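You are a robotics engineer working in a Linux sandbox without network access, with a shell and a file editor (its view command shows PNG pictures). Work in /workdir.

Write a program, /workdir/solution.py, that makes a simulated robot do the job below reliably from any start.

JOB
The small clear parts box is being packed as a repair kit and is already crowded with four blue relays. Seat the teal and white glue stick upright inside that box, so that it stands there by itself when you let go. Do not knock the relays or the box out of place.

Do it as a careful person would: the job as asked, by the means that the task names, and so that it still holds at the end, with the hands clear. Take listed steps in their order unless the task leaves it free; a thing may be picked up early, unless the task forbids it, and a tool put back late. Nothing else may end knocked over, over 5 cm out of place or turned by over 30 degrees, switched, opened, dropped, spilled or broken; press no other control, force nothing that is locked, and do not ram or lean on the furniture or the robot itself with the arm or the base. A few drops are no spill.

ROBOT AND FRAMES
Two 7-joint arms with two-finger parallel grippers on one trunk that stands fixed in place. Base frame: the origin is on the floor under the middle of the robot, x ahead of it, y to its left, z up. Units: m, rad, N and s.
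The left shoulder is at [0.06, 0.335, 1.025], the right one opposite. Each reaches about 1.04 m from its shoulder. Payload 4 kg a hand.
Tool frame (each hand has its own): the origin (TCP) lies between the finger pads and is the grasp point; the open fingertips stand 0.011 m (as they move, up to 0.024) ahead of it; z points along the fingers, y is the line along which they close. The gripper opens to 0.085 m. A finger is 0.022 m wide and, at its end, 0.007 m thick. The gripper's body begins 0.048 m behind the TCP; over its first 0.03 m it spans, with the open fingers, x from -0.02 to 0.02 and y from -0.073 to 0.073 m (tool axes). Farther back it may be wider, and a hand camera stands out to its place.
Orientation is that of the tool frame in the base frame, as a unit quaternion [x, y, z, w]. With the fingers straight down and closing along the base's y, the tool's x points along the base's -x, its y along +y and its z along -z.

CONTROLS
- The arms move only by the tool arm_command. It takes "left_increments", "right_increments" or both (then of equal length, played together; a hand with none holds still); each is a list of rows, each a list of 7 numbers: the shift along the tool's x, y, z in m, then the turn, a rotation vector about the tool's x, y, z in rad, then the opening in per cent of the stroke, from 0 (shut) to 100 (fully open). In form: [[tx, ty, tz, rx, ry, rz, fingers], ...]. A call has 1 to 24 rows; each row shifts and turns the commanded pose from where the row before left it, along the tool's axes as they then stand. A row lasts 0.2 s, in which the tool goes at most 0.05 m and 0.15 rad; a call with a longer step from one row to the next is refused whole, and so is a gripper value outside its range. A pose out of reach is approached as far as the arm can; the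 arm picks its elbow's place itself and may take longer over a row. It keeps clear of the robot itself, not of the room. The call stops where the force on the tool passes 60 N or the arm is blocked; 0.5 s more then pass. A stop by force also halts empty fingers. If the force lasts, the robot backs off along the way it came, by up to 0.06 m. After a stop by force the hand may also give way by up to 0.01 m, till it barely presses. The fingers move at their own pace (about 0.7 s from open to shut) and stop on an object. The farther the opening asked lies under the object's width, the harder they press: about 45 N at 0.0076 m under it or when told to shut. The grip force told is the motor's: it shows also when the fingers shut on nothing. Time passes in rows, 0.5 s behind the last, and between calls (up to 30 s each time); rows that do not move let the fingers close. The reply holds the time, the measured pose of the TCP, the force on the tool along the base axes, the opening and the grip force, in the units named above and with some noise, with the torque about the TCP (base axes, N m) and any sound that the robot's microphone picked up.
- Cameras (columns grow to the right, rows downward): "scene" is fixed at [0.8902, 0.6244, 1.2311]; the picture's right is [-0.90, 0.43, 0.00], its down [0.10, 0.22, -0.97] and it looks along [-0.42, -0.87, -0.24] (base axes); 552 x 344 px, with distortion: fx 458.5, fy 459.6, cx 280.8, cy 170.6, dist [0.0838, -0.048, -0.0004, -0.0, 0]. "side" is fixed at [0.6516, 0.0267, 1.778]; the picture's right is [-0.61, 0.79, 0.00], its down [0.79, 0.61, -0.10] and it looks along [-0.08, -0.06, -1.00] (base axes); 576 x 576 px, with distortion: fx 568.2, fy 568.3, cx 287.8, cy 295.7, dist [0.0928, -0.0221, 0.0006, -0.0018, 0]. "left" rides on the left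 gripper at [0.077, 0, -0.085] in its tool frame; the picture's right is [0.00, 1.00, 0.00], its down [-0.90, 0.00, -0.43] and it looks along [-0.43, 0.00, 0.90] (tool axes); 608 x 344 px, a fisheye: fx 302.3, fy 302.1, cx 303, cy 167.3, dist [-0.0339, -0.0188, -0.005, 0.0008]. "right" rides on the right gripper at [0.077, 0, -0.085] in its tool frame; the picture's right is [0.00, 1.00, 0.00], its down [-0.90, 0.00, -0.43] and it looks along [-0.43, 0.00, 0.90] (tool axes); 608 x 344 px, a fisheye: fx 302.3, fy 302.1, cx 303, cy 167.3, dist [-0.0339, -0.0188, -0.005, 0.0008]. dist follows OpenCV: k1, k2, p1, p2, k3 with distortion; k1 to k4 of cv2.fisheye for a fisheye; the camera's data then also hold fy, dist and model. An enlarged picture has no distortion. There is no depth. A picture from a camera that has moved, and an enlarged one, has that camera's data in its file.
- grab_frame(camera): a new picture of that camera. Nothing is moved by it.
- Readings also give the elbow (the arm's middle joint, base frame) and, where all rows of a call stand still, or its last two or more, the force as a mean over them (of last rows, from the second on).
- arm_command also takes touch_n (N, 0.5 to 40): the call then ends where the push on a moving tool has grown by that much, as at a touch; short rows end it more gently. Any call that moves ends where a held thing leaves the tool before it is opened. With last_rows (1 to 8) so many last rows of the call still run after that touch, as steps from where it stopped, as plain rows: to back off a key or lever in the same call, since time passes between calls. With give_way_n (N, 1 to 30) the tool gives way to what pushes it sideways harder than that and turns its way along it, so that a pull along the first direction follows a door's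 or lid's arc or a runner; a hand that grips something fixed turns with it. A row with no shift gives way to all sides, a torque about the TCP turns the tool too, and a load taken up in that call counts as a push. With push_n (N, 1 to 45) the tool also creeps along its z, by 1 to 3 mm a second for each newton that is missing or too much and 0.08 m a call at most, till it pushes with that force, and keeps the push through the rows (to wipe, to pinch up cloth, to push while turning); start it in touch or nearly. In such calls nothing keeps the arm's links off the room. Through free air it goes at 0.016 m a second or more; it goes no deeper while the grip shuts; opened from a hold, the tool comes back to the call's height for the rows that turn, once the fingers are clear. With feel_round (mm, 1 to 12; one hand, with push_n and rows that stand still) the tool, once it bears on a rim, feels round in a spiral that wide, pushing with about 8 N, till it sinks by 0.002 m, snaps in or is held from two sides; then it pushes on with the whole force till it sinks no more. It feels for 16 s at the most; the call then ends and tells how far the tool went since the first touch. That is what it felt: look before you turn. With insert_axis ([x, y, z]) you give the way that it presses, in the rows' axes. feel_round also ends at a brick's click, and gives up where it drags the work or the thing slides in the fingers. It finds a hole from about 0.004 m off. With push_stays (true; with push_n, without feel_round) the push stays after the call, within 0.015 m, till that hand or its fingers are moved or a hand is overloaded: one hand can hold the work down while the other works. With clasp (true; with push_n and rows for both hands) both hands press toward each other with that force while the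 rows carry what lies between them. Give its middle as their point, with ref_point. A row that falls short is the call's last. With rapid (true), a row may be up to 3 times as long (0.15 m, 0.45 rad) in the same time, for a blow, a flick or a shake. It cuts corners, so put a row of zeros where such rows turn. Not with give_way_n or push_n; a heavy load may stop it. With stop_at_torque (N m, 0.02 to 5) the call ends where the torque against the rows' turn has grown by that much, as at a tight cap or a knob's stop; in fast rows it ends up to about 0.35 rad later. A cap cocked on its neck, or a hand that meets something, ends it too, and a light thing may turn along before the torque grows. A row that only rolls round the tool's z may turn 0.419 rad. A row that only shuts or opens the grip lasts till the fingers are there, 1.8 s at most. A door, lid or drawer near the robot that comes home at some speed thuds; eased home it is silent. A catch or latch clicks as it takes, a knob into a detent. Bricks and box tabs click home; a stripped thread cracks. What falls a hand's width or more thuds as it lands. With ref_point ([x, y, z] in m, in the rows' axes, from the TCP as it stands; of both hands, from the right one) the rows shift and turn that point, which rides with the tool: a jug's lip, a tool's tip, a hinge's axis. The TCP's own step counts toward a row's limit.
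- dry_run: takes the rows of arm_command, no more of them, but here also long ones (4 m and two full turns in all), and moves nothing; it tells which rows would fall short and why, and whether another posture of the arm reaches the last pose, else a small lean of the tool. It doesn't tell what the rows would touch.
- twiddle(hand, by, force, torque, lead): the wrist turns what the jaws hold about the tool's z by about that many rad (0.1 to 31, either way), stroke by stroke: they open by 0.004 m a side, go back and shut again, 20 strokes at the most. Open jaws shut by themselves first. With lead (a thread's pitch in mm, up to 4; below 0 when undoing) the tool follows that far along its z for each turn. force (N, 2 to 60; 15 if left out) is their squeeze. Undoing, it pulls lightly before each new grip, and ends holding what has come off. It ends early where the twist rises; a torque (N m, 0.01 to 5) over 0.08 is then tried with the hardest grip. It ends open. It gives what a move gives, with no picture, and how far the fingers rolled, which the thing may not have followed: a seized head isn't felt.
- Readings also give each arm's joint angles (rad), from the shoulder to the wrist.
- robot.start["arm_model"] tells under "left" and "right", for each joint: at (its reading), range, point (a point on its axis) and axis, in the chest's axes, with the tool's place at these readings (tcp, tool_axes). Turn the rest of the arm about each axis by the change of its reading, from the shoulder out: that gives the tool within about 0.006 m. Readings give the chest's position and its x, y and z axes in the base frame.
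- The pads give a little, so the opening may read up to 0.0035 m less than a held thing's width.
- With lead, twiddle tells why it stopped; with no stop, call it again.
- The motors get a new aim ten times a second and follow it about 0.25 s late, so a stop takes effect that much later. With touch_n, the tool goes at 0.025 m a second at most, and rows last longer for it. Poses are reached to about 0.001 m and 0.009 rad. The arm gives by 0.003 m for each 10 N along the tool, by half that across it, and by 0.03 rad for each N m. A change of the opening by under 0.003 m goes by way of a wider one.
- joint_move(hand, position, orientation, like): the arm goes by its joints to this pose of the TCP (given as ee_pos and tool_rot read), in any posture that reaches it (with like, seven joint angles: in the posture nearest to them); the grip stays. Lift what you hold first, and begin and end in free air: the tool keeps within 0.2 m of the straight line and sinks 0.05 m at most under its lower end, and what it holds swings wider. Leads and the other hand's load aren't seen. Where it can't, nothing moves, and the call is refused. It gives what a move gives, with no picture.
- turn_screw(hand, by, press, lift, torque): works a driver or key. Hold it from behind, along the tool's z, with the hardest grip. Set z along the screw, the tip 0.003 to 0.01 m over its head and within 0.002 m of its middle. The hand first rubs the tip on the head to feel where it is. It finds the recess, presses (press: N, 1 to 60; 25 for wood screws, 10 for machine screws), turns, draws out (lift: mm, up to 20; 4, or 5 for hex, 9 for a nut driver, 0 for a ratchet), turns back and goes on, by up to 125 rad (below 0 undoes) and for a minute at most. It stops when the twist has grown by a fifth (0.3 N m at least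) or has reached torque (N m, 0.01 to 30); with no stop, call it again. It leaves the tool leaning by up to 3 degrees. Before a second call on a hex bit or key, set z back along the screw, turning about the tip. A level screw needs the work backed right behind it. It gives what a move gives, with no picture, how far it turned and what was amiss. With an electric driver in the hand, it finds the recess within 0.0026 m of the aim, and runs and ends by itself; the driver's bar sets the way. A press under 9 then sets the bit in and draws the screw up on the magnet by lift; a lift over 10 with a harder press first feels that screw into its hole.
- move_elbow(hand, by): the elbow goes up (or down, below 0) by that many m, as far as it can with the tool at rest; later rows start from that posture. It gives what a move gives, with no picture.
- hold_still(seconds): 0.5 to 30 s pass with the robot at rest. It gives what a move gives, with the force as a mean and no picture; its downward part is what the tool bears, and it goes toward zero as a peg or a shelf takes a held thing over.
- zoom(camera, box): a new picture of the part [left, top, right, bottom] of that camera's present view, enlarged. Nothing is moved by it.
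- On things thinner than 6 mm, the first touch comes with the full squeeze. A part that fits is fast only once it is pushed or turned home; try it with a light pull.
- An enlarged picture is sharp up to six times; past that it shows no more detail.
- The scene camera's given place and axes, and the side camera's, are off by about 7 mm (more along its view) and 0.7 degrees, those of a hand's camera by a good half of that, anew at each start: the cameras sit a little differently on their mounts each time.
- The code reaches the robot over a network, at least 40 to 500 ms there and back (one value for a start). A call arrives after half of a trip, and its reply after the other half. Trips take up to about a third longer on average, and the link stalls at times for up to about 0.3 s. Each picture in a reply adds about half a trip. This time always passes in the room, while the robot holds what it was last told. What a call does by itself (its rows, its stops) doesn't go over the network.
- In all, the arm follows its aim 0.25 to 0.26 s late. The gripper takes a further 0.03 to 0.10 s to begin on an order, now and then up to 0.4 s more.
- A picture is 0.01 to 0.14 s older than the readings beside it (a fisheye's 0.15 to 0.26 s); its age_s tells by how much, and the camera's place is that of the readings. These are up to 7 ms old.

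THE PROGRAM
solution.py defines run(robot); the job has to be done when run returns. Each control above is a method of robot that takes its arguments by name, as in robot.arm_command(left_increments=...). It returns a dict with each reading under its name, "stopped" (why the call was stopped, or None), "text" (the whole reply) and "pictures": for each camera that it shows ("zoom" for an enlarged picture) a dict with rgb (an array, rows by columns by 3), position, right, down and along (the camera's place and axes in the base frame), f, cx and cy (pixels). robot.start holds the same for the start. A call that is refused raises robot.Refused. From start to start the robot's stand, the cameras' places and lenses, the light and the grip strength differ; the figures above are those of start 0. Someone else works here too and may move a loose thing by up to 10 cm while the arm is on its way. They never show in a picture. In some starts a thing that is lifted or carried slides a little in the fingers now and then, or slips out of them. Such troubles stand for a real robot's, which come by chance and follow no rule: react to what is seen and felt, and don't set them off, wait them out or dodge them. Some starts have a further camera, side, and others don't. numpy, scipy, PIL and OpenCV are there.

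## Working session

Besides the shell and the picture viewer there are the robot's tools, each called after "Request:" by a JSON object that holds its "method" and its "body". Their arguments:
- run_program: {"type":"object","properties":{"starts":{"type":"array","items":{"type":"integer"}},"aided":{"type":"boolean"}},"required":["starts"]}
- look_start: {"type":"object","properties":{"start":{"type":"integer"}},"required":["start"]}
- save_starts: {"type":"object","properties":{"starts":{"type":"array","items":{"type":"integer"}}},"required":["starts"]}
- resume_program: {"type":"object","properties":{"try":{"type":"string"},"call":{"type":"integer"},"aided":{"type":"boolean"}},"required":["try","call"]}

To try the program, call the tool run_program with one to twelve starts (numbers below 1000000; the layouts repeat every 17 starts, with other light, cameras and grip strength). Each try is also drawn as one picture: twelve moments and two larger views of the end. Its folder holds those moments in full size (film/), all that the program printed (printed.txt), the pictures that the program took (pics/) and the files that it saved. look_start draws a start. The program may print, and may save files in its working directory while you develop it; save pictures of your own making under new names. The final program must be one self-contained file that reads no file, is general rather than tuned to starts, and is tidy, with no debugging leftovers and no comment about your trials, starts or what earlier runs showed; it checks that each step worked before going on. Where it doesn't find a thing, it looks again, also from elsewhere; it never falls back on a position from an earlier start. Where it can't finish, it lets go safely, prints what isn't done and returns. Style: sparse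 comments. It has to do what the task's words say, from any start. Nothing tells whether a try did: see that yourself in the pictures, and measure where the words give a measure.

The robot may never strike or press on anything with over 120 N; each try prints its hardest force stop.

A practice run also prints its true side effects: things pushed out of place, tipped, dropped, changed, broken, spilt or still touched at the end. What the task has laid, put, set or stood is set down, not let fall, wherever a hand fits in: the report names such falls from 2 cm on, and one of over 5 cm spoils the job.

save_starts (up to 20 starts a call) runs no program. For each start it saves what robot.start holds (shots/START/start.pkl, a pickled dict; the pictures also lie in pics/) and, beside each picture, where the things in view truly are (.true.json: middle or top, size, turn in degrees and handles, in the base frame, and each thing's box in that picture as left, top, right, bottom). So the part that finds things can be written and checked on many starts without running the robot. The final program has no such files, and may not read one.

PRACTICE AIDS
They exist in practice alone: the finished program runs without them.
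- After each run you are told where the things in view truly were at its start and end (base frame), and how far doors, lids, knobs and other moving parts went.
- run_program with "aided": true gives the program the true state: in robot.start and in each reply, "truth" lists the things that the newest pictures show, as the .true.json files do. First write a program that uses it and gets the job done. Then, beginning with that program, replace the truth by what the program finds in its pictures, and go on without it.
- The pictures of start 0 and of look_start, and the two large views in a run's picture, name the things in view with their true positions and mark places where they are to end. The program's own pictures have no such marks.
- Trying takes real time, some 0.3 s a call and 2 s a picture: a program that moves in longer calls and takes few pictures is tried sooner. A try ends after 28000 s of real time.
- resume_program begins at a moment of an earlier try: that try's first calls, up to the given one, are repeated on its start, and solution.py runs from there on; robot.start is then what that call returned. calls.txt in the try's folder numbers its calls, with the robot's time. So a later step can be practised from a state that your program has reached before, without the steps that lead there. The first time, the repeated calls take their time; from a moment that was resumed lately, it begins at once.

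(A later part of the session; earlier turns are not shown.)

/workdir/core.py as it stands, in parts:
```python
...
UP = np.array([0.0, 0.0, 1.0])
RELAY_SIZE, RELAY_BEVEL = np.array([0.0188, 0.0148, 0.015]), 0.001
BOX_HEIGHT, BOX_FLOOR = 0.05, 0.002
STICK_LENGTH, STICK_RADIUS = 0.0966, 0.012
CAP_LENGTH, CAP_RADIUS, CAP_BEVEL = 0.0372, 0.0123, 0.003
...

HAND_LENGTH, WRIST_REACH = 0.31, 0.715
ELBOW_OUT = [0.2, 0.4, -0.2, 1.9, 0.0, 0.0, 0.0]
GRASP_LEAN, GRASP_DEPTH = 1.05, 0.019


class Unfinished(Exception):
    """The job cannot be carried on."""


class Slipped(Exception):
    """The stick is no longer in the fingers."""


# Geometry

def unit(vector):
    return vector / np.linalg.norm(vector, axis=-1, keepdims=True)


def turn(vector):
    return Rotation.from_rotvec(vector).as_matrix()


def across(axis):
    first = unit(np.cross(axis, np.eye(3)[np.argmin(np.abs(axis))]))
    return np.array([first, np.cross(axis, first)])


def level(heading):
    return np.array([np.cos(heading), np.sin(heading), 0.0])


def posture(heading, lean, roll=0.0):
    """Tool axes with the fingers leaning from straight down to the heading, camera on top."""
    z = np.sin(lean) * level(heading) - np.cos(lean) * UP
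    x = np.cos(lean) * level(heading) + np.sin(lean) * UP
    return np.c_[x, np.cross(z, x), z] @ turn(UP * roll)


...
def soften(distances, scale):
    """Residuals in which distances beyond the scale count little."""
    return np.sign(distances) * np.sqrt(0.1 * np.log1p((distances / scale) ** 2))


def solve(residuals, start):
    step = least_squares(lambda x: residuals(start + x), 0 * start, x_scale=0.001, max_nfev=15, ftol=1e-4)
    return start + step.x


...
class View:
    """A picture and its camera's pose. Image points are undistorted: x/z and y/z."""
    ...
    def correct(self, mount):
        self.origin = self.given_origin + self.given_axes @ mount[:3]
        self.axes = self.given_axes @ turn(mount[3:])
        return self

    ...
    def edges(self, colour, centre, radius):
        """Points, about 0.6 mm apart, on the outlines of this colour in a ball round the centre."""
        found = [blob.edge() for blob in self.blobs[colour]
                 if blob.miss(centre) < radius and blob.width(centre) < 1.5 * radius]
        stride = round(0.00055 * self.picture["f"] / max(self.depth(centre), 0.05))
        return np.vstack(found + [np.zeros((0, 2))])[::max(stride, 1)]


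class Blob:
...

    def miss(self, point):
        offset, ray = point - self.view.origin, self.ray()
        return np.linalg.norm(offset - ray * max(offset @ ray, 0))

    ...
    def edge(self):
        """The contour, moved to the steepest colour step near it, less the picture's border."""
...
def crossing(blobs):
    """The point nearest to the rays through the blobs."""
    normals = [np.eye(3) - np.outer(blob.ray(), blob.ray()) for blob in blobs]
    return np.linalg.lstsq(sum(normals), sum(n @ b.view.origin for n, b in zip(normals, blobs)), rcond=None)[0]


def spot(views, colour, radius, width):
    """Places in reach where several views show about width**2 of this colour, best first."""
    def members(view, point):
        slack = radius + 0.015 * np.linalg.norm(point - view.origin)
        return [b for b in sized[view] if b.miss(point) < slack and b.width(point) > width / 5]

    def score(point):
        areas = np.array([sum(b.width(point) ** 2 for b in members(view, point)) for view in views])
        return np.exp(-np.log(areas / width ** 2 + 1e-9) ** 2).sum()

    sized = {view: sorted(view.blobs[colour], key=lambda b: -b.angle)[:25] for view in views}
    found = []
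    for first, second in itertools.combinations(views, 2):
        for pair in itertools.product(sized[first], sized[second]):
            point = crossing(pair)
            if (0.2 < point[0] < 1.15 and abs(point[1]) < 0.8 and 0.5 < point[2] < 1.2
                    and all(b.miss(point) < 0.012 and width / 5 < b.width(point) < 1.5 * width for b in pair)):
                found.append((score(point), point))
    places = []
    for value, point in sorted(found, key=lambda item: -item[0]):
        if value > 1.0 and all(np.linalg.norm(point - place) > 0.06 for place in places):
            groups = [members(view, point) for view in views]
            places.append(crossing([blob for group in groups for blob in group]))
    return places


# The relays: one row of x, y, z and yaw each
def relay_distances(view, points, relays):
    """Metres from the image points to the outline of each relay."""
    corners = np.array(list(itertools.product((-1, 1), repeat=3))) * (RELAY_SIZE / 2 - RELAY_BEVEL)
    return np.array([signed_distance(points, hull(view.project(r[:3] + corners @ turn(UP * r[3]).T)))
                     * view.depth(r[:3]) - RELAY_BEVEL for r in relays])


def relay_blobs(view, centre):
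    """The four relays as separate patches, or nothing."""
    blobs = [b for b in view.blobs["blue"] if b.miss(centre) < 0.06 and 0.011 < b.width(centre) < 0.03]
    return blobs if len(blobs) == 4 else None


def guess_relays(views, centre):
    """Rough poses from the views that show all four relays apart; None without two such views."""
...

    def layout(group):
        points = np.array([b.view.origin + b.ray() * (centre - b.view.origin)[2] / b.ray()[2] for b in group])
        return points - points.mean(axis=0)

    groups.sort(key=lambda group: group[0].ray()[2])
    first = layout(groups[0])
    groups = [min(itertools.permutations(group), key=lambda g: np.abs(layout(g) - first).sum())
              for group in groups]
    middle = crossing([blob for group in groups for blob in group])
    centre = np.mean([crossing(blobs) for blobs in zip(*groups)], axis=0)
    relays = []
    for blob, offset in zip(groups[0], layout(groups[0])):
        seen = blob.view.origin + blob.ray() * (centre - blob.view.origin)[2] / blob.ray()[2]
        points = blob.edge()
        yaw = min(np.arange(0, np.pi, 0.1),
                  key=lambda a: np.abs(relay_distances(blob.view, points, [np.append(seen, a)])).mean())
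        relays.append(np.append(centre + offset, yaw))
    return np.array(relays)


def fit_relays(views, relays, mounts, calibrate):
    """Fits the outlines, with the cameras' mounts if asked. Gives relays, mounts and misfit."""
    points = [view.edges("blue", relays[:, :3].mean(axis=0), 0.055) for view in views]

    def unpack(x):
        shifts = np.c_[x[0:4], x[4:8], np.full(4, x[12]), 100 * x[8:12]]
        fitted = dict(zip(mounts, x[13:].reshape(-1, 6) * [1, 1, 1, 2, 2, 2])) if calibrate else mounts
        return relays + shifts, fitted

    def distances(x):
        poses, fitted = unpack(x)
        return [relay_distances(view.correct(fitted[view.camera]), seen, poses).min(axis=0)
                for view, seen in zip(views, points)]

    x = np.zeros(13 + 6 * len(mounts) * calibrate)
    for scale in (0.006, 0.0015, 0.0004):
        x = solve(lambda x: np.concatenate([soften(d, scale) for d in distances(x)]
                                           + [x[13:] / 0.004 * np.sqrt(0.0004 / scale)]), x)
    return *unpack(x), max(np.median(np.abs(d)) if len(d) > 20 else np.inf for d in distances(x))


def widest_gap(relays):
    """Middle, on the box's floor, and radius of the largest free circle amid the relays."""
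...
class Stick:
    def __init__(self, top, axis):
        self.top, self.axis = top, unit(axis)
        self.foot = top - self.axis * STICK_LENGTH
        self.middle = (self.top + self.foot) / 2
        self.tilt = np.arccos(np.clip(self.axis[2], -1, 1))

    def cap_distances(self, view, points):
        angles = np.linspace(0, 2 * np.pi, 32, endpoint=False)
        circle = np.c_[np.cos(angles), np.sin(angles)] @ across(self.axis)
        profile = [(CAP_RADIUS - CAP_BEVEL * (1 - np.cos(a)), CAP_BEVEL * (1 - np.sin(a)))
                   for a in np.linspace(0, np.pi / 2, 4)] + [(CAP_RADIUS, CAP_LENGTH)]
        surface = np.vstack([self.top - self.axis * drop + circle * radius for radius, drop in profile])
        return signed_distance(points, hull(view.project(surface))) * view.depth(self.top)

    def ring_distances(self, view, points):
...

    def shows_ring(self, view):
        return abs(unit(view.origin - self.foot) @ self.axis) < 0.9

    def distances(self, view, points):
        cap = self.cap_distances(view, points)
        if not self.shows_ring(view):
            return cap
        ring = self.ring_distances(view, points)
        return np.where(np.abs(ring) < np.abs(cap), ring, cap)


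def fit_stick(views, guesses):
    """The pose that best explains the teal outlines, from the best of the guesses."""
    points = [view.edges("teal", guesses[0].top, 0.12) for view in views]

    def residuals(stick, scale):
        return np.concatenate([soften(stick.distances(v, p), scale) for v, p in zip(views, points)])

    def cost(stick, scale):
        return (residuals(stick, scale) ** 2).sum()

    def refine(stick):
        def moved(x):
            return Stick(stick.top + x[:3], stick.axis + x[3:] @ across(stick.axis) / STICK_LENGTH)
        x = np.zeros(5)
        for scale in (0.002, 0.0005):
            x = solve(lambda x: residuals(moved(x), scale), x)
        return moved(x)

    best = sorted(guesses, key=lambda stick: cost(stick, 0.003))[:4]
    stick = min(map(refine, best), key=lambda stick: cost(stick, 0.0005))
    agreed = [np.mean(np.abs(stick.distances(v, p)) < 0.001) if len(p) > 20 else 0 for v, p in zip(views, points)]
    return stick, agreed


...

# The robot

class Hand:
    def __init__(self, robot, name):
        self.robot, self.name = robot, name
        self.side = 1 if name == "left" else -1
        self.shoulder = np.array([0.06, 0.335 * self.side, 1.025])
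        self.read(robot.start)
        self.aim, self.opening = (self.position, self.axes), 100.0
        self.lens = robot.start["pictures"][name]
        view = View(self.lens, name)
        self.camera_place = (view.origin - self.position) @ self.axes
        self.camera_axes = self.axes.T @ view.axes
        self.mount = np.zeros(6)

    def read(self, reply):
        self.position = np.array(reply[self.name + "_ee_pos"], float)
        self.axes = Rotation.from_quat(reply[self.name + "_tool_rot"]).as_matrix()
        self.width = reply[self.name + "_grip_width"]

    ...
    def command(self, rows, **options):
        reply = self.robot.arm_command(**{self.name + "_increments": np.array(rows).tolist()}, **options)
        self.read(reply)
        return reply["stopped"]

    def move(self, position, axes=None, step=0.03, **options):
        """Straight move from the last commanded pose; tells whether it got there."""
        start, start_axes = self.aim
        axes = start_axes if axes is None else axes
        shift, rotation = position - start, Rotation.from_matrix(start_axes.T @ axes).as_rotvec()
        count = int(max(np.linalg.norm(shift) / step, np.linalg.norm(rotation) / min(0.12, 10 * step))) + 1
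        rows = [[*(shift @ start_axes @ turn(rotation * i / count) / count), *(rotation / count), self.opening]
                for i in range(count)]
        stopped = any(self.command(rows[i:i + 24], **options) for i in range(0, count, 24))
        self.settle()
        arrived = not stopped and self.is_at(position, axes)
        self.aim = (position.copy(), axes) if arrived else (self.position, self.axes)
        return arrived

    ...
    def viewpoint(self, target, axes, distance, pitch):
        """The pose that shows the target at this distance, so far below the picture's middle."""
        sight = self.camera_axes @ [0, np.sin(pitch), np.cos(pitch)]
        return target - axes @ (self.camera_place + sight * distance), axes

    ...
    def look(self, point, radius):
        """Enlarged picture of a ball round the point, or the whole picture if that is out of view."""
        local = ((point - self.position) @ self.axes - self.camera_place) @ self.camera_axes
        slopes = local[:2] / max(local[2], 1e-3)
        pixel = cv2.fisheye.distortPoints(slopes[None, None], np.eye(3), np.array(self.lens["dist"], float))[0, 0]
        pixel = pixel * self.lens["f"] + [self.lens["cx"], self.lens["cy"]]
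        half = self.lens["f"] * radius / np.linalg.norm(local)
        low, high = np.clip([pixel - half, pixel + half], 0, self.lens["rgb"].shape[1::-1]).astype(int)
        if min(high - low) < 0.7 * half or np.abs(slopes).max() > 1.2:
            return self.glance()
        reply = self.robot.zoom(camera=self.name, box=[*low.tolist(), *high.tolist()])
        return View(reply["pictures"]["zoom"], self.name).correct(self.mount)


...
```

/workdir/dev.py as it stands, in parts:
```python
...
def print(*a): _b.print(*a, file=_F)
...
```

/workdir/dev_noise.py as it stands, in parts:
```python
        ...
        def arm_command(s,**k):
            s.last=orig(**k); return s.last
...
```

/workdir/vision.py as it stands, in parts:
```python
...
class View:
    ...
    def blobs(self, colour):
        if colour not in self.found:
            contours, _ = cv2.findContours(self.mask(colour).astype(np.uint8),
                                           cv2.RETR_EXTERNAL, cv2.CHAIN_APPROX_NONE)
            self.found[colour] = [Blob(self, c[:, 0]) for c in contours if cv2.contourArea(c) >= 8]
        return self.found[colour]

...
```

View /workdir/runs/008_start1018/film.png

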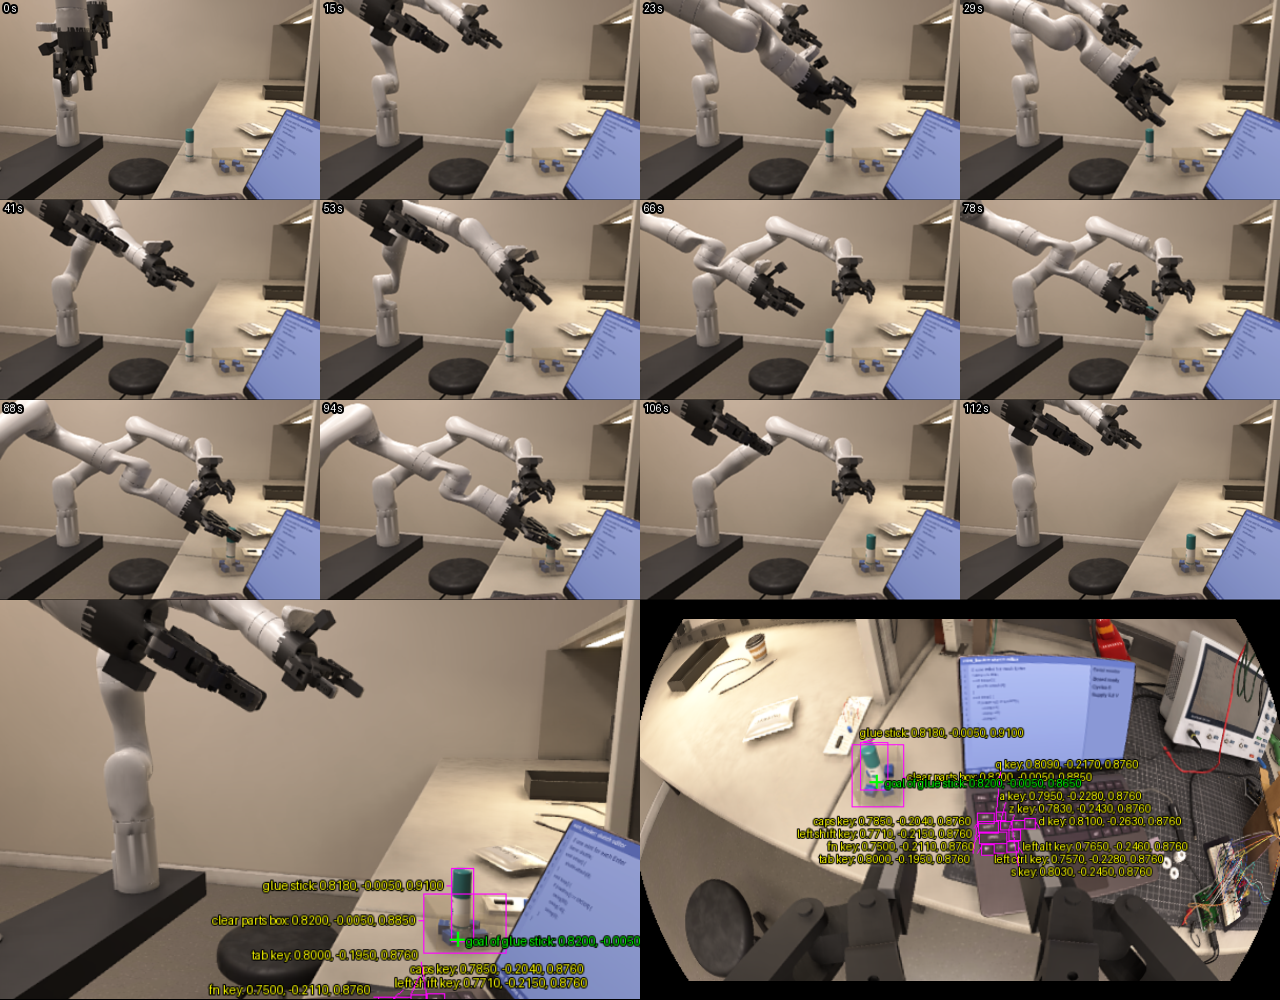

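```bash
cd /workdir && cp core.py core_v1.py && python3 - <<'EOF'
import re
s=open('core.py').read()

s=s.replace('''HAND_LENGTH, WRIST_REACH = 0.31, 0.715
ELBOW_OUT = [0.2, 0.4, -0.2, 1.9, 0.0, 0.0, 0.0]
GRASP_LEAN, GRASP_DEPTH = 1.05, 0.019
''','''HAND_LENGTH, WRIST_REACH = 0.31, 0.715
EASY_JOINTS = [0.2, 0.4, -0.2, 1.9, 0.0, 0.0, 0.0]
HALF_OPEN = 52
# Half length, half width and place along z of slices through the half-open hand, in tool axes.
HAND_SLICES = [(0.011, 0.03, 0.022), (0.011, 0.035, 0.0), (0.014, 0.05, -0.025), (0.02, 0.073, -0.048),
               (0.04, 0.073, -0.09), (0.045, 0.045, -0.14), (0.05, 0.05, -0.2)]

GRASP_LEAN, GRASP_DEPTH = 1.05, 0.019
CARRY_HEIGHT, HOVER_HEIGHT = BOX_HEIGHT + 0.025, RELAY_SIZE[2] + 0.005

# Sideways offset and lean of the hands for a look over the whole bench.
OVERVIEWS = [(0.22, 1.0), (0.13, 0.65), (0.33, 0.85)]
# Heading offset, lean, roll, distance and pitch of each hand's looks at the relays.
SURVEY_VIEWS = [(0, 1.15, 0, 0.37, 0.1), (0.3, 0.9, 0.5, 0.29, 0.15),
                (-0.2, 0.9, -0.5, 0.29, 0.15), (0, 0.9, 0, 0.28, 0.25)]
# Heading and lean of the watching hand.
SIDE_VIEWS = [(-1.25, 1.05), (-1.5, 0.9), (-1.05, 1.15)]
''')

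s=s.replace('''    for value, point in sorted(found, key=lambda item: -item[0]):
        if value > 1.0 and all(np.linalg.norm(point - place) > 0.06 for place in places):
            groups = [members(view, point) for view in views]
            places.append(crossing([blob for group in groups for blob in group]))
    return places
''','''    for value, point in sorted(found, key=lambda item: -item[0]):
        if value > 1.0:
            place = crossing([blob for view in views for blob in members(view, point)])
            if all(np.linalg.norm(place - other) > 0.06 for other in places):
                places.append(place)
    return places
''')

a=s.index('    def layout(group):'); b=s.index('def fit_relays')
s=s[:a]+'''    def layout(group):
        points = np.array([blob.at_height(centre[2]) for blob in group])
        return points - points.mean(axis=0)

    groups.sort(key=lambda group: group[0].ray()[2])
    steepest = layout(groups[0])
    groups = [min(itertools.permutations(group), key=lambda g: np.abs(layout(g) - steepest).sum())
              for group in groups]
    centre = np.mean([crossing(blobs) for blobs in zip(*groups)], axis=0)

    def yaw(blob):
        points, place = blob.edge(), blob.at_height(centre[2])
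        return min(np.arange(0, np.pi, 0.1),
                   key=lambda angle: np.abs(relay_distances(blob.view, points, [np.append(place, angle)])).sum())

    return np.c_[centre + layout(groups[0]), [yaw(blob) for blob in groups[0]]]


'''+s[b:]

s=s.replace('''    def miss(self, point):
        offset''','''    def at_height(self, height):
        origin, ray = self.view.origin, self.ray()
        return origin + ray * (height - origin[2]) / ray[2]

    def miss(self, point):
        offset''')

a=s.index('def fit_stick(views'); b=s.index('# The robot')
s=s[:a]+'''def fit_stick(views, near):
    """The stick as it stands, leans or lies about this place; None if the views don't agree on one."""
    caps = [max(view.blobs["teal"], key=lambda b: b.angle * (b.miss(near) < 0.05), default=None) for view in views]
    if not all(cap and cap.miss(near) < 0.05 for cap in caps):
        return None
    cap = crossing(caps)
    points = [view.edges("teal", cap, 0.1) for view in views]
    if min(map(len, points)) < 40:
        return None

    def residuals(stick, scale):
        return np.concatenate([soften(stick.distances(v, p), scale) for v, p in zip(views, points)])

    def refine(stick):
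        def moved(x):
            return Stick(stick.top + x[:3], stick.axis + x[3:] @ across(stick.axis) / STICK_LENGTH)
        x = np.zeros(5)
        for scale in (0.002, 0.0005):
            x = solve(lambda x: residuals(moved(x), scale), x)
        return moved(x)

    axes = [UP] + [np.cos(rise) * level(heading) + np.sin(rise) * UP
                   for rise in (0, 0.4, 0.8, 1.2) for heading in np.arange(0, 2 * np.pi, 0.2)]
    guesses = sorted((Stick(cap + axis * CAP_LENGTH / 2, axis) for axis in axes),
                     key=lambda stick: np.sum(residuals(stick, 0.003) ** 2))
    stick = min(map(refine, guesses[:4]), key=lambda stick: np.sum(residuals(stick, 0.0005) ** 2))
    agreed = [np.mean(np.abs(stick.distances(v, p)) < 0.001) for v, p in zip(views, points)]
    return stick if min(agreed) > 0.25 and max(agreed) > 0.45 else None


def fit_held_stick(views, expected, pinch, relays):
    """The stick in fingers that close along `pinch`, placed relative to the relays in the same views.

    Each camera may shift a little, which takes up what its calibration has left over.
    None unless both views show the cap, and the last one the ring and every relay in its place.
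    """
    origins = [view.origin for view in views]
    forward = unit(np.cross(pinch, expected.axis))
    teal = [view.edges("teal", expected.middle, 0.075) for view in views]
    blue = [view.edges("blue", relays[:, :3].mean(axis=0), 0.045) for view in views]

    def pose(x):
        for view, origin, shift in zip(views, origins, x[4:].reshape(-1, 3)):
            view.origin = origin + shift
        return Stick(expected.top + x[:3], np.cross(forward, pinch) + forward * x[3] / STICK_LENGTH)

    def residuals(x, scale):
        stick = pose(x)
        groups = [stick.distances(view, points) for view, points in zip(views, teal)]
        groups += [relay_distances(view, points, relays).min(axis=0) for view, points in zip(views, blue)]
        return np.append(soften(np.concatenate(groups), scale), x[4:] / 0.0007 * 0.0004 / scale)

    def matches(distances):
        return np.sum(np.abs(distances) < 0.0007, axis=-1).min()

    x = solve(lambda x: residuals(x, 0.003), np.zeros(4 + 3 * len(views)))
    swings = [np.r_[x[:3], swing, x[4:]] for swing in np.arange(-0.06, 0.06, 0.003)]
    x = min(swings, key=lambda x: np.sum(residuals(x, 0.002) ** 2))
    for scale in (0.001, 0.0004):
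        x = solve(lambda x: residuals(x, scale), x)
    stick = pose(x)
    shown = (all(matches(stick.cap_distances(view, points)) > 45 for view, points in zip(views, teal))
             and matches(stick.ring_distances(views[-1], teal[-1])) > 25
             and matches(relay_distances(views[-1], blue[-1], relays)) > 18)
    return stick if shown else None


'''+s[b:]

s=s.replace('''    def distances(self, view, points):
        cap = self.cap_distances(view, points)
        if not self.shows_ring(view):
            return cap
        ring = self.ring_distances(view, points)
        return np.where(np.abs(ring) < np.abs(cap), ring, cap)
''','''    def distances(self, view, points):
        cap = self.cap_distances(view, points)
        if abs(unit(view.origin - self.foot) @ self.axis) > 0.9:
            return cap
        ring = self.ring_distances(view, points)
        return np.where(np.abs(ring) < np.abs(cap), ring, cap)

    def is_shown(self, view):
        points = view.edges("teal", self.cap, 0.04)
        return np.sum(np.abs(self.cap_distances(view, points)) < 0.002) > max(0.4 * len(points), 45)
''')
s=s.replace('''    def shows_ring(self, view):
        return abs(unit(view.origin - self.foot) @ self.axis) < 0.9

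''','')
s=s.replace('''        self.foot = top - self.axis * STICK_LENGTH
''','''        self.cap = top - self.axis * GRASP_DEPTH
        self.foot = top - self.axis * STICK_LENGTH
''')
s=s[:s.index('# The robot')]
open('part_vision.py','w').write(s)
EOF
cat > part_robot.py <<'EOF'
# The robot

class Hand:
    def __init__(self, robot, name):
        self.robot, self.name = robot, name
        self.side = 1 if name == "left" else -1
        self.shoulder = np.array([0.06, 0.335 * self.side, 1.025])
        self.read(robot.start)
        self.aim, self.opening = (self.position, self.axes), 100.0
        self.lens = robot.start["pictures"][name]
        view = View(self.lens, name)
        self.camera_place = (view.origin - self.position) @ self.axes
        self.camera_axes = self.axes.T @ view.axes
        self.mount = np.zeros(6)
        self.held = self.taken_at = None
        self.drift = np.zeros(3)

    def read(self, reply):
        self.position = np.array(reply[self.name + "_ee_pos"], float)
        self.axes = Rotation.from_quat(reply[self.name + "_tool_rot"]).as_matrix()
        self.width = reply[self.name + "_grip_width"]

    def heading(self, point):
        return np.arctan2(point[1] - self.shoulder[1], point[0] - self.shoulder[0])

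    def reaches(self, position, axes):
        return np.linalg.norm(position - HAND_LENGTH * axes[:, 2] - self.shoulder) < WRIST_REACH

    def facing(self, point, lean=GRASP_LEAN):
        """Tool axes for work at the point, turned aside from the other hand as far as the reach allows."""
        options = [posture(self.heading(point) + offset * self.side, lean) for offset in (0.35, 0.2, 0)]
        return next((axes for axes in options if self.reaches(point, axes)), options[-1])

    # Moving

    def command(self, rows, **options):
        reply = self.robot.arm_command(**{self.name + "_increments": np.array(rows).tolist()}, **options)
        return reply["stopped"]

    def settle(self):
        self.read(self.robot.hold_still(seconds=0.8))
        if self.held and self.width < 1.5 * STICK_RADIUS:
            self.held, self.aim = None, (self.position, self.axes)
            raise Slipped

    def finish(self, position, axes, stopped):
        self.settle()
        arrived = (not stopped and np.linalg.norm(self.position - position) < 0.005
                   and Rotation.from_matrix(self.axes.T @ axes).magnitude() < 0.04)
        self.aim = (position, axes) if arrived else (self.position, self.axes)
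        return arrived

    def move(self, position, axes=None, step=0.03, **options):
        """Straight move from the last commanded pose; tells whether it got there."""
        start, start_axes = self.aim
        axes = start_axes if axes is None else axes
        shift, rotation = position - start, Rotation.from_matrix(start_axes.T @ axes).as_rotvec()
        count = int(max(np.linalg.norm(shift) / step, np.linalg.norm(rotation) / min(0.12, 10 * step))) + 1
        rows = [[*(shift @ start_axes @ turn(rotation * i / count) / count), *(rotation / count), self.opening]
                for i in range(count)]
        stopped = any(self.command(rows[i:i + 24], **options) for i in range(0, count, 24))
        return self.finish(position, axes, stopped)

    def swing(self, position, axes):
        """Move by the joints, in free air, into a posture that leaves them room to go on."""
        try:
            reply = self.robot.joint_move(hand=self.name, position=position.tolist(), like=EASY_JOINTS,
                                          orientation=Rotation.from_matrix(axes).as_quat().tolist())
        except self.robot.Refused:
            return self.move(position, axes)
        return self.finish(position, axes, reply["stopped"])

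    def rise(self, height):
        return self.move(np.append(self.aim[0][:2], max(height, self.aim[0][2])), step=0.015)

    def grip(self, opening):
        if opening != self.opening:
            self.opening = float(opening)
            self.command([[0, 0, 0, 0, 0, 0, self.opening]])
            self.settle()

    # Looking

    def viewpoint(self, target, axes, distance, pitch):
        """The pose that shows the target at this distance, so far below the picture's middle."""
        sight = self.camera_axes @ [0, np.sin(pitch), np.cos(pitch)]
        return target - axes @ (self.camera_place + sight * distance), axes

    def glance(self):
        return View(self.robot.grab_frame(camera=self.name)["pictures"][self.name], self.name).correct(self.mount)

    def look(self, point, radius):
        """Enlarged picture of a ball round the point, or the whole picture if that is out of view."""
        local = ((point - self.position) @ self.axes - self.camera_place) @ self.camera_axes
        slopes = local[:2] / max(local[2], 1e-3)
        pixel = cv2.fisheye.distortPoints(slopes[None, None], np.eye(3), np.array(self.lens["dist"], float))[0, 0]
        pixel = pixel * self.lens["f"] + [self.lens["cx"], self.lens["cy"]]
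        half = self.lens["f"] * radius / np.linalg.norm(local)
        low, high = np.clip([pixel - half, pixel + half], 0, self.lens["rgb"].shape[1::-1]).astype(int)
        if min(high - low) < 0.7 * half or np.abs(slopes).max() > 1.2:
            return self.glance()
        reply = self.robot.zoom(camera=self.name, box=[*low.tolist(), *high.tolist()])
        return View(reply["pictures"]["zoom"], self.name).correct(self.mount)

    # Handling the stick

    def take(self, stick):
        """Shuts the fingers on the stick; tells whether they hold it."""
        self.grip(0)
        if abs(self.width - 2 * CAP_RADIUS) > 0.005:
            return False
        self.held = Stick((stick.top - self.position) @ self.axes * [1, 0, 1], stick.axis @ self.axes * [1, 0, 1])
        self.taken_at = self.position, self.axes
        return True

    def stick(self):
        return Stick(self.position + self.axes @ self.held.top, self.axes @ self.held.axis)

    def upright(self, foot):
        """The pose in which the held stick stands upright with its foot here."""
        axes = self.facing(foot + UP * (STICK_LENGTH - GRASP_DEPTH), np.arccos(-self.held.axis[2]))
        axes = Rotation.align_vectors([UP], [axes @ self.held.axis])[0].as_matrix() @ axes
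        return foot - axes @ self.held.foot, axes

    def carry(self, foot, step):
        """Takes the stick's foot there, upright, unless something is touched; learns the arm's steady error."""
        arrived = self.move(*self.upright(foot - self.drift), step=step, touch_n=2)
        if arrived:
            self.drift += 0.5 * (self.stick().foot - foot)
        return arrived

    def put_down(self, position, axes):
        """Lowers the stick into about this pose of the hand, and lets go once it rests there."""
        self.move(position + UP * CARRY_HEIGHT, axes, step=0.015)
        touched = not self.move(position - UP * 0.01, step=0.003, touch_n=2)
        if touched and np.linalg.norm(self.position - position) < 0.015:
            self.let_go()
        return not self.held

    def let_go(self):
        self.held = None
        self.grip(max(self.opening, HALF_OPEN))
        self.move(self.aim[0] - 0.09 * self.axes[:, 2], step=0.01)


class Job:
    def __init__(self, robot):
        self.robot = robot
        self.holder, self.watcher = self.hands = Hand(robot, "right"), Hand(robot, "left")
        self.safe_height = max(hand.shoulder[2] + 0.12 for hand in self.hands)
        self.relays = self.gap = self.table = self.home = None

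    def parking(self, hand, offset=OVERVIEWS[0][0], lean=OVERVIEWS[0][1]):
        return np.array([0.6, offset * hand.side, self.safe_height]), posture(-0.3 * hand.side, lean)

    def park(self, hand, *overview):
        pose = self.parking(hand, *overview)
        if not hand.move(*pose):
            hand.swing(*pose)

    def watch(self, target, heading, lean):
        hand = self.watcher
        poses = [hand.viewpoint(target, posture(heading + offset, lean), 0.33, -0.12)
                 for offset in np.arange(0, 0.6, 0.1)]
        hand.move(*next((pose for pose in poses if hand.reaches(*pose)), poses[-1]))

    def search(self, colour, radius, width):
        """Yields likely places of this colour, from one overview after another."""
        for overview in OVERVIEWS:
            for hand in self.hands:
                self.park(hand, *overview)
            views = [View(self.robot.grab_frame(camera=name)["pictures"][name], name)
                     for name in ("scene", "side") if name in self.robot.start["pictures"]]
            places = spot(views + [hand.glance() for hand in self.hands], colour, radius, width)
            yield from [p for p in places if self.table is None or -0.02 < p[2] - self.table < 0.13][:2]

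    def survey(self, centre):
        """Measures the relays from several sides; with both hands free, calibrates the cameras too."""
        hands = [hand for hand in self.hands if not hand.held]
        views = []
        for hand in hands:
            for offset, lean, roll, distance, pitch in SURVEY_VIEWS:
                axes = posture(hand.heading(centre) - offset * hand.side, lean, roll * hand.side)
                hand.move(*hand.viewpoint(centre, axes, distance, pitch))
                views.append(hand.look(centre, 0.055))
                if len(views) == 1 and not views[0].edges("blue", centre, 0.055).size:
                    self.park(hand)
                    return False
            if hand is self.holder:
                self.park(hand)
        self.watch(centre, *SIDE_VIEWS[0])
        views.append(self.watcher.look(centre, 0.055))
        relays = guess_relays(views, centre)
        if relays is None:
            return False
        mounts = {hand.name: hand.mount for hand in self.hands}
        relays, mounts, misfit = fit_relays(views, relays, mounts, calibrate=len(hands) == 2)
        if misfit > 0.001:
            return False
        for hand in self.hands:
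            hand.mount = mounts[hand.name]
        self.relays = relays
        return True

    def find_gap(self):
        if not any(self.survey(centre) for centre in self.search("blue", 0.035, 0.04)):
            raise Unfinished("the box with the four relays was not found")
        self.gap, room = widest_gap(self.relays)
        self.table = self.gap[2] - BOX_FLOOR
        if room < STICK_RADIUS:
            raise Unfinished("the relays leave no gap wide enough")

    def find_stick(self, *hints):
        hand = self.holder
        places = itertools.chain(hints, self.search("teal", 0.008, 0.028))
        for near, side_view in zip(places, itertools.cycle(SIDE_VIEWS)):
            self.watch(near, *side_view)
            axes = hand.facing(near)
            hand.move(near - 0.11 * axes[:, 2] + 0.025 * UP, axes)
            stick = fit_stick([each.look(near - 0.02 * UP, 0.09) for each in self.hands], near)
            if stick:
                return stick
        raise Unfinished("the glue stick was not found")

    def is_seated(self, stick):
        return stick.tilt < 0.08 and np.linalg.norm(stick.foot - self.gap) < 0.006

    def pick(self, stick):
        """Grips the standing stick by its cap, checking on the way that it is still there."""
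        hand = self.holder
        axes = hand.facing(stick.cap)
        hand.grip(100)
        return all(hand.move(stick.cap - distance * axes[:, 2], axes, step=0.012)
                   and stick.is_shown(hand.look(stick.cap, 0.04)) for distance in (0.06, 0)) and hand.take(stick)

    def measure(self):
        """Finds anew how the stick sits in the fingers; tells whether it and the relays were made out."""
        hand, expected = self.holder, self.holder.stick()
        views = [hand.look(expected.middle, 0.055),
                 self.watcher.look((expected.top + self.gap) / 2, (expected.top - self.gap)[2] / 2 + 0.025)]
        stick = fit_held_stick(views, expected, hand.axes[:, 1], self.relays)
        if stick:
            hand.held = Stick((stick.top - hand.position) @ hand.axes, stick.axis @ hand.axes)
        return stick is not None

    def line_up(self, height, tolerance):
        """Brings the foot over the gap at this height, correcting by sight."""
        for slack in (1, 1, 1.5, 2):
            if not (self.holder.carry(self.gap + UP * height, 0.005) and self.measure()):
                return False
            stick = self.holder.stick()
            if np.linalg.norm((stick.foot - self.gap)[:2]) < slack * tolerance and stick.tilt < slack * 0.03:
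                return True
        return False

    def lower(self):
        touched = not self.holder.carry(self.gap - UP * 0.005, 0.002)
        self.measure()
        return touched and self.is_seated(self.holder.stick())

    def seat(self):
        hand = self.holder
        for side_view in 2 * SIDE_VIEWS:
            hand.rise(self.gap[2] + CARRY_HEIGHT + (hand.position - hand.stick().foot)[2])
            if self.relays is None:
                self.find_gap()
            self.watch(self.gap, *side_view)
            if self.line_up(CARRY_HEIGHT, 0.004) and self.line_up(HOVER_HEIGHT, 0.001) and self.lower():
                return
            self.relays = None
        raise Unfinished("the stick could not be brought down into the gap")

    def work(self):
        for hand in self.hands:
            hand.swing(*self.parking(hand))
        self.find_gap()
        stick = self.find_stick()
        self.home = np.append(stick.foot[:2], self.table)
        for _ in range(6):
            hint = stick.cap
            try:
                if stick.tilt > 0.15:
                    raise Unfinished("the glue stick has fallen over")
                if self.pick(stick):
                    self.seat()
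                    hint = self.holder.stick().cap
            except Slipped:
                self.relays = None
            self.holder.let_go()
            stick = self.find_stick(hint)
            if self.is_seated(stick):
                return
        raise Unfinished("the stick would not stay in the fingers or in the gap")

    def clear_away(self):
        """Puts the stick back if it is still held, and takes the hands away."""
        for hand in self.hands:
            try:
                if hand.held:
                    hand.rise(hand.taken_at[0][2] + CARRY_HEIGHT)
                    if not hand.put_down(*hand.taken_at):
                        print("Not done: the stick is still held, as it could not be put down safely.")
                self.park(hand)
            except (Slipped, self.robot.Refused) as error:
                print(f"Not done: the {self.name} hand was not cleared: {error!r}")


def run(robot):
    job = Job(robot)
    try:
        job.work()
        print("The glue stick stands in the box.")
    except (Unfinished, robot.Refused) as error:
        print(f"Not done: the glue stick does not stand in the box: {error}")
    finally:
        job.clear_away()
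EOF
cat part_vision.py part_robot.py > core.py; python3 -c "import core"; python3 - <<'EOF'
import pickle
st,log=pickle.load(open('/workdir/runs/008_start1018/log.pkl','rb'))
for j in st['arm_model']['right']['joints'] if 'joints' in st['arm_model']['right'] else st['arm_model']['right']: print(j)
EOF
```

```text
at
range
point
axis
slides
tcp
tool_axes
```

```bash
cd /workdir && python3 - <<'EOF'
import glob,re,ast,pickle,numpy as np
caps=[];ring=[];rel=[];mis=[]
for f in sorted(glob.glob('runs/00[78]_*/dev.txt')):
    for l in open(f):
        if l.startswith('HELD'):
            c=ast.literal_eval(l[l.index('[['):]); caps.append(min(c[0])); ring.append(c[1]); rel.append((min(c[2][1]), float(l.split('[')[1].split(']')[0].split()[-1])))
        if l.startswith('SURVEY'): mis.append(float(l.split()[1]))
print(sorted(caps)[:8],sorted(ring)[:8]); print(sorted(r for r,h in rel if h<5)[:8], sorted(r for r,h in rel if h>5)[:8]); print(np.round(sorted(mis),5))
st,log=pickle.load(open('/workdir/runs/008_start1018/log.pkl','rb'))
print(st['arm_model']['right']['range'])
EOF
cat > dev.py <<'EOF'


import pickle as _pickle, builtins as _b, traceback as _tb, time as _time
_run = run
class _Spy:
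    def __init__(s, robot): s._r, s.log, s.start, s.Refused = robot, [], robot.start, robot.Refused
    def __getattr__(s, name):
        f = getattr(s._r, name)
        def g(**k):
            try: r = f(**k)
            except s._r.Refused as e:
                s.log.append((name, k, str(e))); _F.write(f'  {name} REFUSED {e}\n'); raise
            s.log.append((name, k, r))
            h = k.get('hand') or ('left' if 'left_increments' in k else 'right' if 'right_increments' in k else None)
            if h and h + '_ee_pos' in r:
                _F.write(f"  {len(s.log)} t={r['time']} {name} {h} {r[h+'_ee_pos']} w={r[h+'_grip_width']} j={r[h+'_joint angles']} {(r['stopped'] or '')[:90]} {[l for l in r['text'].splitlines() if 'sound' in l or 'heard' in l or 'microphone' in l] or ''}\n")
            elif r.get('pictures'):
                t = [(o['name'][:5], o['centre'], o.get('tilt')) for o in r.get('truth', []) if o['name'] in ('glue stick', 'clear parts box')]
                _F.write(f"  {len(s.log)} {name} {k.get('camera')} {t or ''}\n")
            return r
        return g
def _show(v):
    if isinstance(v, Stick): return f'Stick(foot={np.round(v.foot,4)} axis={np.round(v.axis,3)})'
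    if isinstance(v, np.ndarray): return str(np.round(v, 4).tolist())
    if isinstance(v, (list, tuple)): return '[' + ', '.join(map(_show, v)) + ']'
    return str(v)
def _trace(owner, name, extra=None):
    f = owner[name] if isinstance(owner, dict) else getattr(owner, name)
    def g(*a, **k):
        r = f(*a, **k)
        t = extra(a, r) if extra else _show(r)
        if t: _F.write(f'{name.upper()} {t}\n')
        return r
    owner.__setitem__(name, g) if isinstance(owner, dict) else setattr(owner, name, g)
_trace(globals(), 'spot'); _trace(globals(), 'fit_stick'); _trace(globals(), 'widest_gap')
_trace(globals(), 'fit_relays', lambda a, r: f'misfit {r[2]:.5f} mounts {[np.round(m*1000,1).tolist() for m in r[1].values()]} four-blob views {[int(bool(relay_blobs(v, r[0][:, :3].mean(0)))) for v in a[0]]}')
_trace(globals(), 'fit_held_stick', lambda a, r: 'None' if r is None else f'dtop {np.round((r.top-a[1].top)*1000,1)} dfoot {np.round((r.foot-a[1].foot)*1000,1)}')
_trace(Job, 'measure', lambda a, r: f'{r} foot-gap {np.round((a[0].holder.stick().foot-a[0].gap)*1000,1)} tilt {a[0].holder.stick().tilt:.3f}')
_trace(Job, 'is_seated', lambda a, r: f'{r} {np.round((a[1].foot-a[0].gap)*1000,1)} tilt {a[1].tilt:.3f}')
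for _n in ('survey', 'pick'): _trace(Job, _n)
_trace(Stick, 'is_shown', lambda a, r: (lambda p: f'{r} {int(np.sum(np.abs(a[0].cap_distances(a[1], p)) < 0.002))} of {len(p)}')(a[1].edges("teal", a[0].cap, 0.04)))
_trace(Hand, 'finish', lambda a, r: '' if r else f'short {a[0].name} by {np.round((a[0].position-a[1])*1000,1)}')
def print(*a): _b.print(*a, file=_F); _b.print(*a)
def run(robot):
    global _F
    _F = open('dev.txt', 'w'); spy = _Spy(robot); t0 = _time.process_time()
    try: _run(spy)
    except Exception: _F.write(_tb.format_exc()); _b.print('CRASH', _tb.format_exc()[-200:])
    _F.write(f'cpu {_time.process_time()-t0:.0f}\n'); _F.close()
    _pickle.dump((robot.start, spy.log), open('log.pkl', 'wb'))
EOF
cat core.py dev.py > solution.py; python3 -c "import solution"; du -sh runs; df -h /workdir | tail -1
```

```text
[84, 99, 100, 102, 106, 110, 112, 117] [52, 54, 60, 62, 65, 71, 73, 73]
[20, 21, 21, 21, 26, 27, 29, 29] [41, 42, 43, 45, 45, 46, 50, 50]
[9.0e-05 1.0e-04 1.0e-04 1.2e-04 1.2e-04 1.7e-04 1.7e-04 1.8e-04 1.8e-04
 2.3e-04 2.9e-04 3.0e-04 3.3e-04 3.4e-04 4.0e-04 4.1e-04 4.4e-04 5.9e-04]
[[-3.05433, 3.05433], [-2.19911, 2.19911], [-3.05433, 3.05433], [0.03491, 2.53073], [-3.05433, 3.05433], [-2.04204, 2.04204], [-3.05433, 3.05433]]
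1.1G	runs
/dev/vda        252G  2.5G   79G   4% /
```

```bash
cd /workdir && export OMP_NUM_THREADS=1 && cat > chk_survey.py <<'EOF'
import glob,pickle,numpy as np,core,re,sys
for d in sorted(glob.glob('runs/00[78]_*')):
    st,log=pickle.load(open(d+'/log.pkl','rb'))
    z=[(k['camera'],r['pictures']['zoom']) for n,k,r in log if n=='zoom'][:9]
    views=[core.View(p,c) for c,p in z]
    l=[l for l in open(d+'/dev.txt') if l.startswith('SPOT')][0]
    c=np.array(eval('['+l.split('array([')[1].split('])')[0]+']'))
    g=core.guess_relays(views,c)
    rel,m,mis=core.fit_relays(views,g,{'right':np.zeros(6),'left':np.zeros(6)},True)
    per=[np.median(np.abs(core.relay_distances(v,v.edges('blue',rel[:,:3].mean(0),0.055),rel).min(0))) for v in views]
    print(d[5:],''.join(str(int(bool(core.relay_blobs(v,c)))) for v in views),np.round(np.array(per)*1e5).astype(int),[np.round(np.array([np.linalg.norm(x[:3]),np.linalg.norm(x[3:])])*1000,1).tolist() for x in m.values()])
EOF
python3 chk_survey.py
```

```text
007_start10 111111110 [ 4 18  8  8  4  5 18 11  4] [[4.0, 6.4], [2.1, 6.9]]
007_start11 111111110 [ 7 34 31  7  5 27 24  9  7] [[6.1, 11.3], [4.6, 4.4]]
007_start12 111111110 [ 6 10  7  7  4  6  7  5  7] [[7.3, 3.9], [1.5, 8.1]]
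007_start13 111111110 [ 4 17 29  8  7  8 59 12 10] [[1.4, 5.7], [10.4, 14.9]]
007_start5 111111110 [ 5 10 18  8  5  8 13  8  8] [[10.6, 2.8], [3.6, 12.5]]
007_start7 111111110 [7 7 7 5 5 8 8 9 5] [[8.3, 4.3], [4.0, 6.3]]
007_start8 111111110 [ 5  9 17 11  5 10 10 11  7] [[5.4, 7.5], [7.9, 11.3]]
007_start9 111111110 [ 5  5  5  5  4  3 10  7  5] [[8.4, 8.6], [9.8, 5.9]]
008_start1018 111111110 [ 4  6 12 10  5 11  8 10  4] [[3.3, 9.6], [3.1, 5.1]]
008_start117 111111110 [ 6 33 14 11  4 26 18 10  5] [[4.0, 7.0], [7.0, 10.7]]
008_start14 111111110 [ 7 14 14  5  9 23 13 15  8] [[3.9, 10.7], [4.6, 6.0]]
008_start15 111111110 [ 6 33 13  6  6 16 40  7  6] [[6.3, 6.0], [4.1, 11.3]]
008_start16 111111110 [ 3 24 41  7  7 13 27  8  9] [[5.0, 4.0], [4.3, 13.6]]
008_start20019 111111110 [ 4 16 30  7  5 15 16 11  5] [[4.7, 4.5], [6.4, 6.5]]
008_start300020 111111110 [ 7 20 29  9  6 21 26  8  4] [[5.1, 5.9], [1.6, 5.0]]
008_start421 111111110 [ 5 12  6  6  7 12  6  8  5] [[4.0, 4.6], [2.4, 11.4]]
008_start5522 111111110 [ 4 44 14  6  6 16 19 10  9] [[8.6, 3.0], [5.8, 13.9]]
008_start66023 111111110 [ 4 17  4  8  5 12 17  7  5] [[7.1, 10.6], [6.2, 6.6]]
```

```bash
cd /workdir && python3 - <<'EOF'
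s=open('part_vision.py').read()
s=s.replace('''    return *unpack(x), max(np.median(np.abs(d)) if len(d) > 20 else np.inf for d in distances(x))
''','''    return *unpack(x), np.percentile([np.median(np.abs(d)) if len(d) > 20 else 1 for d in distances(x)], 75)
''')
open('part_vision.py','w').write(s)
s=open('part_robot.py').read()
s=s.replace("misfit > 0.001:","misfit > 0.0007:")
open('part_robot.py','w').write(s)
EOF
cat > build.sh <<'EOF'
#!/bin/bash
cd /workdir; cat part_vision.py part_robot.py > core.py; cat core.py dev.py "$@" > solution.py; python3 -c "import solution"
EOF
chmod +x build.sh; ./build.sh
cat > summ.sh <<'EOF'
#!/bin/bash
for d in "$@"; do echo "== $d"; grep -vE "^  [0-9]" $d/dev.txt | grep -vE "^(SPOT|WIDEST|SURVEY True|PICK True|FIT_RELAYS|cpu)" | cut -c1-130; done
EOF
chmod +x summ.sh
```

```text
(no output)
```

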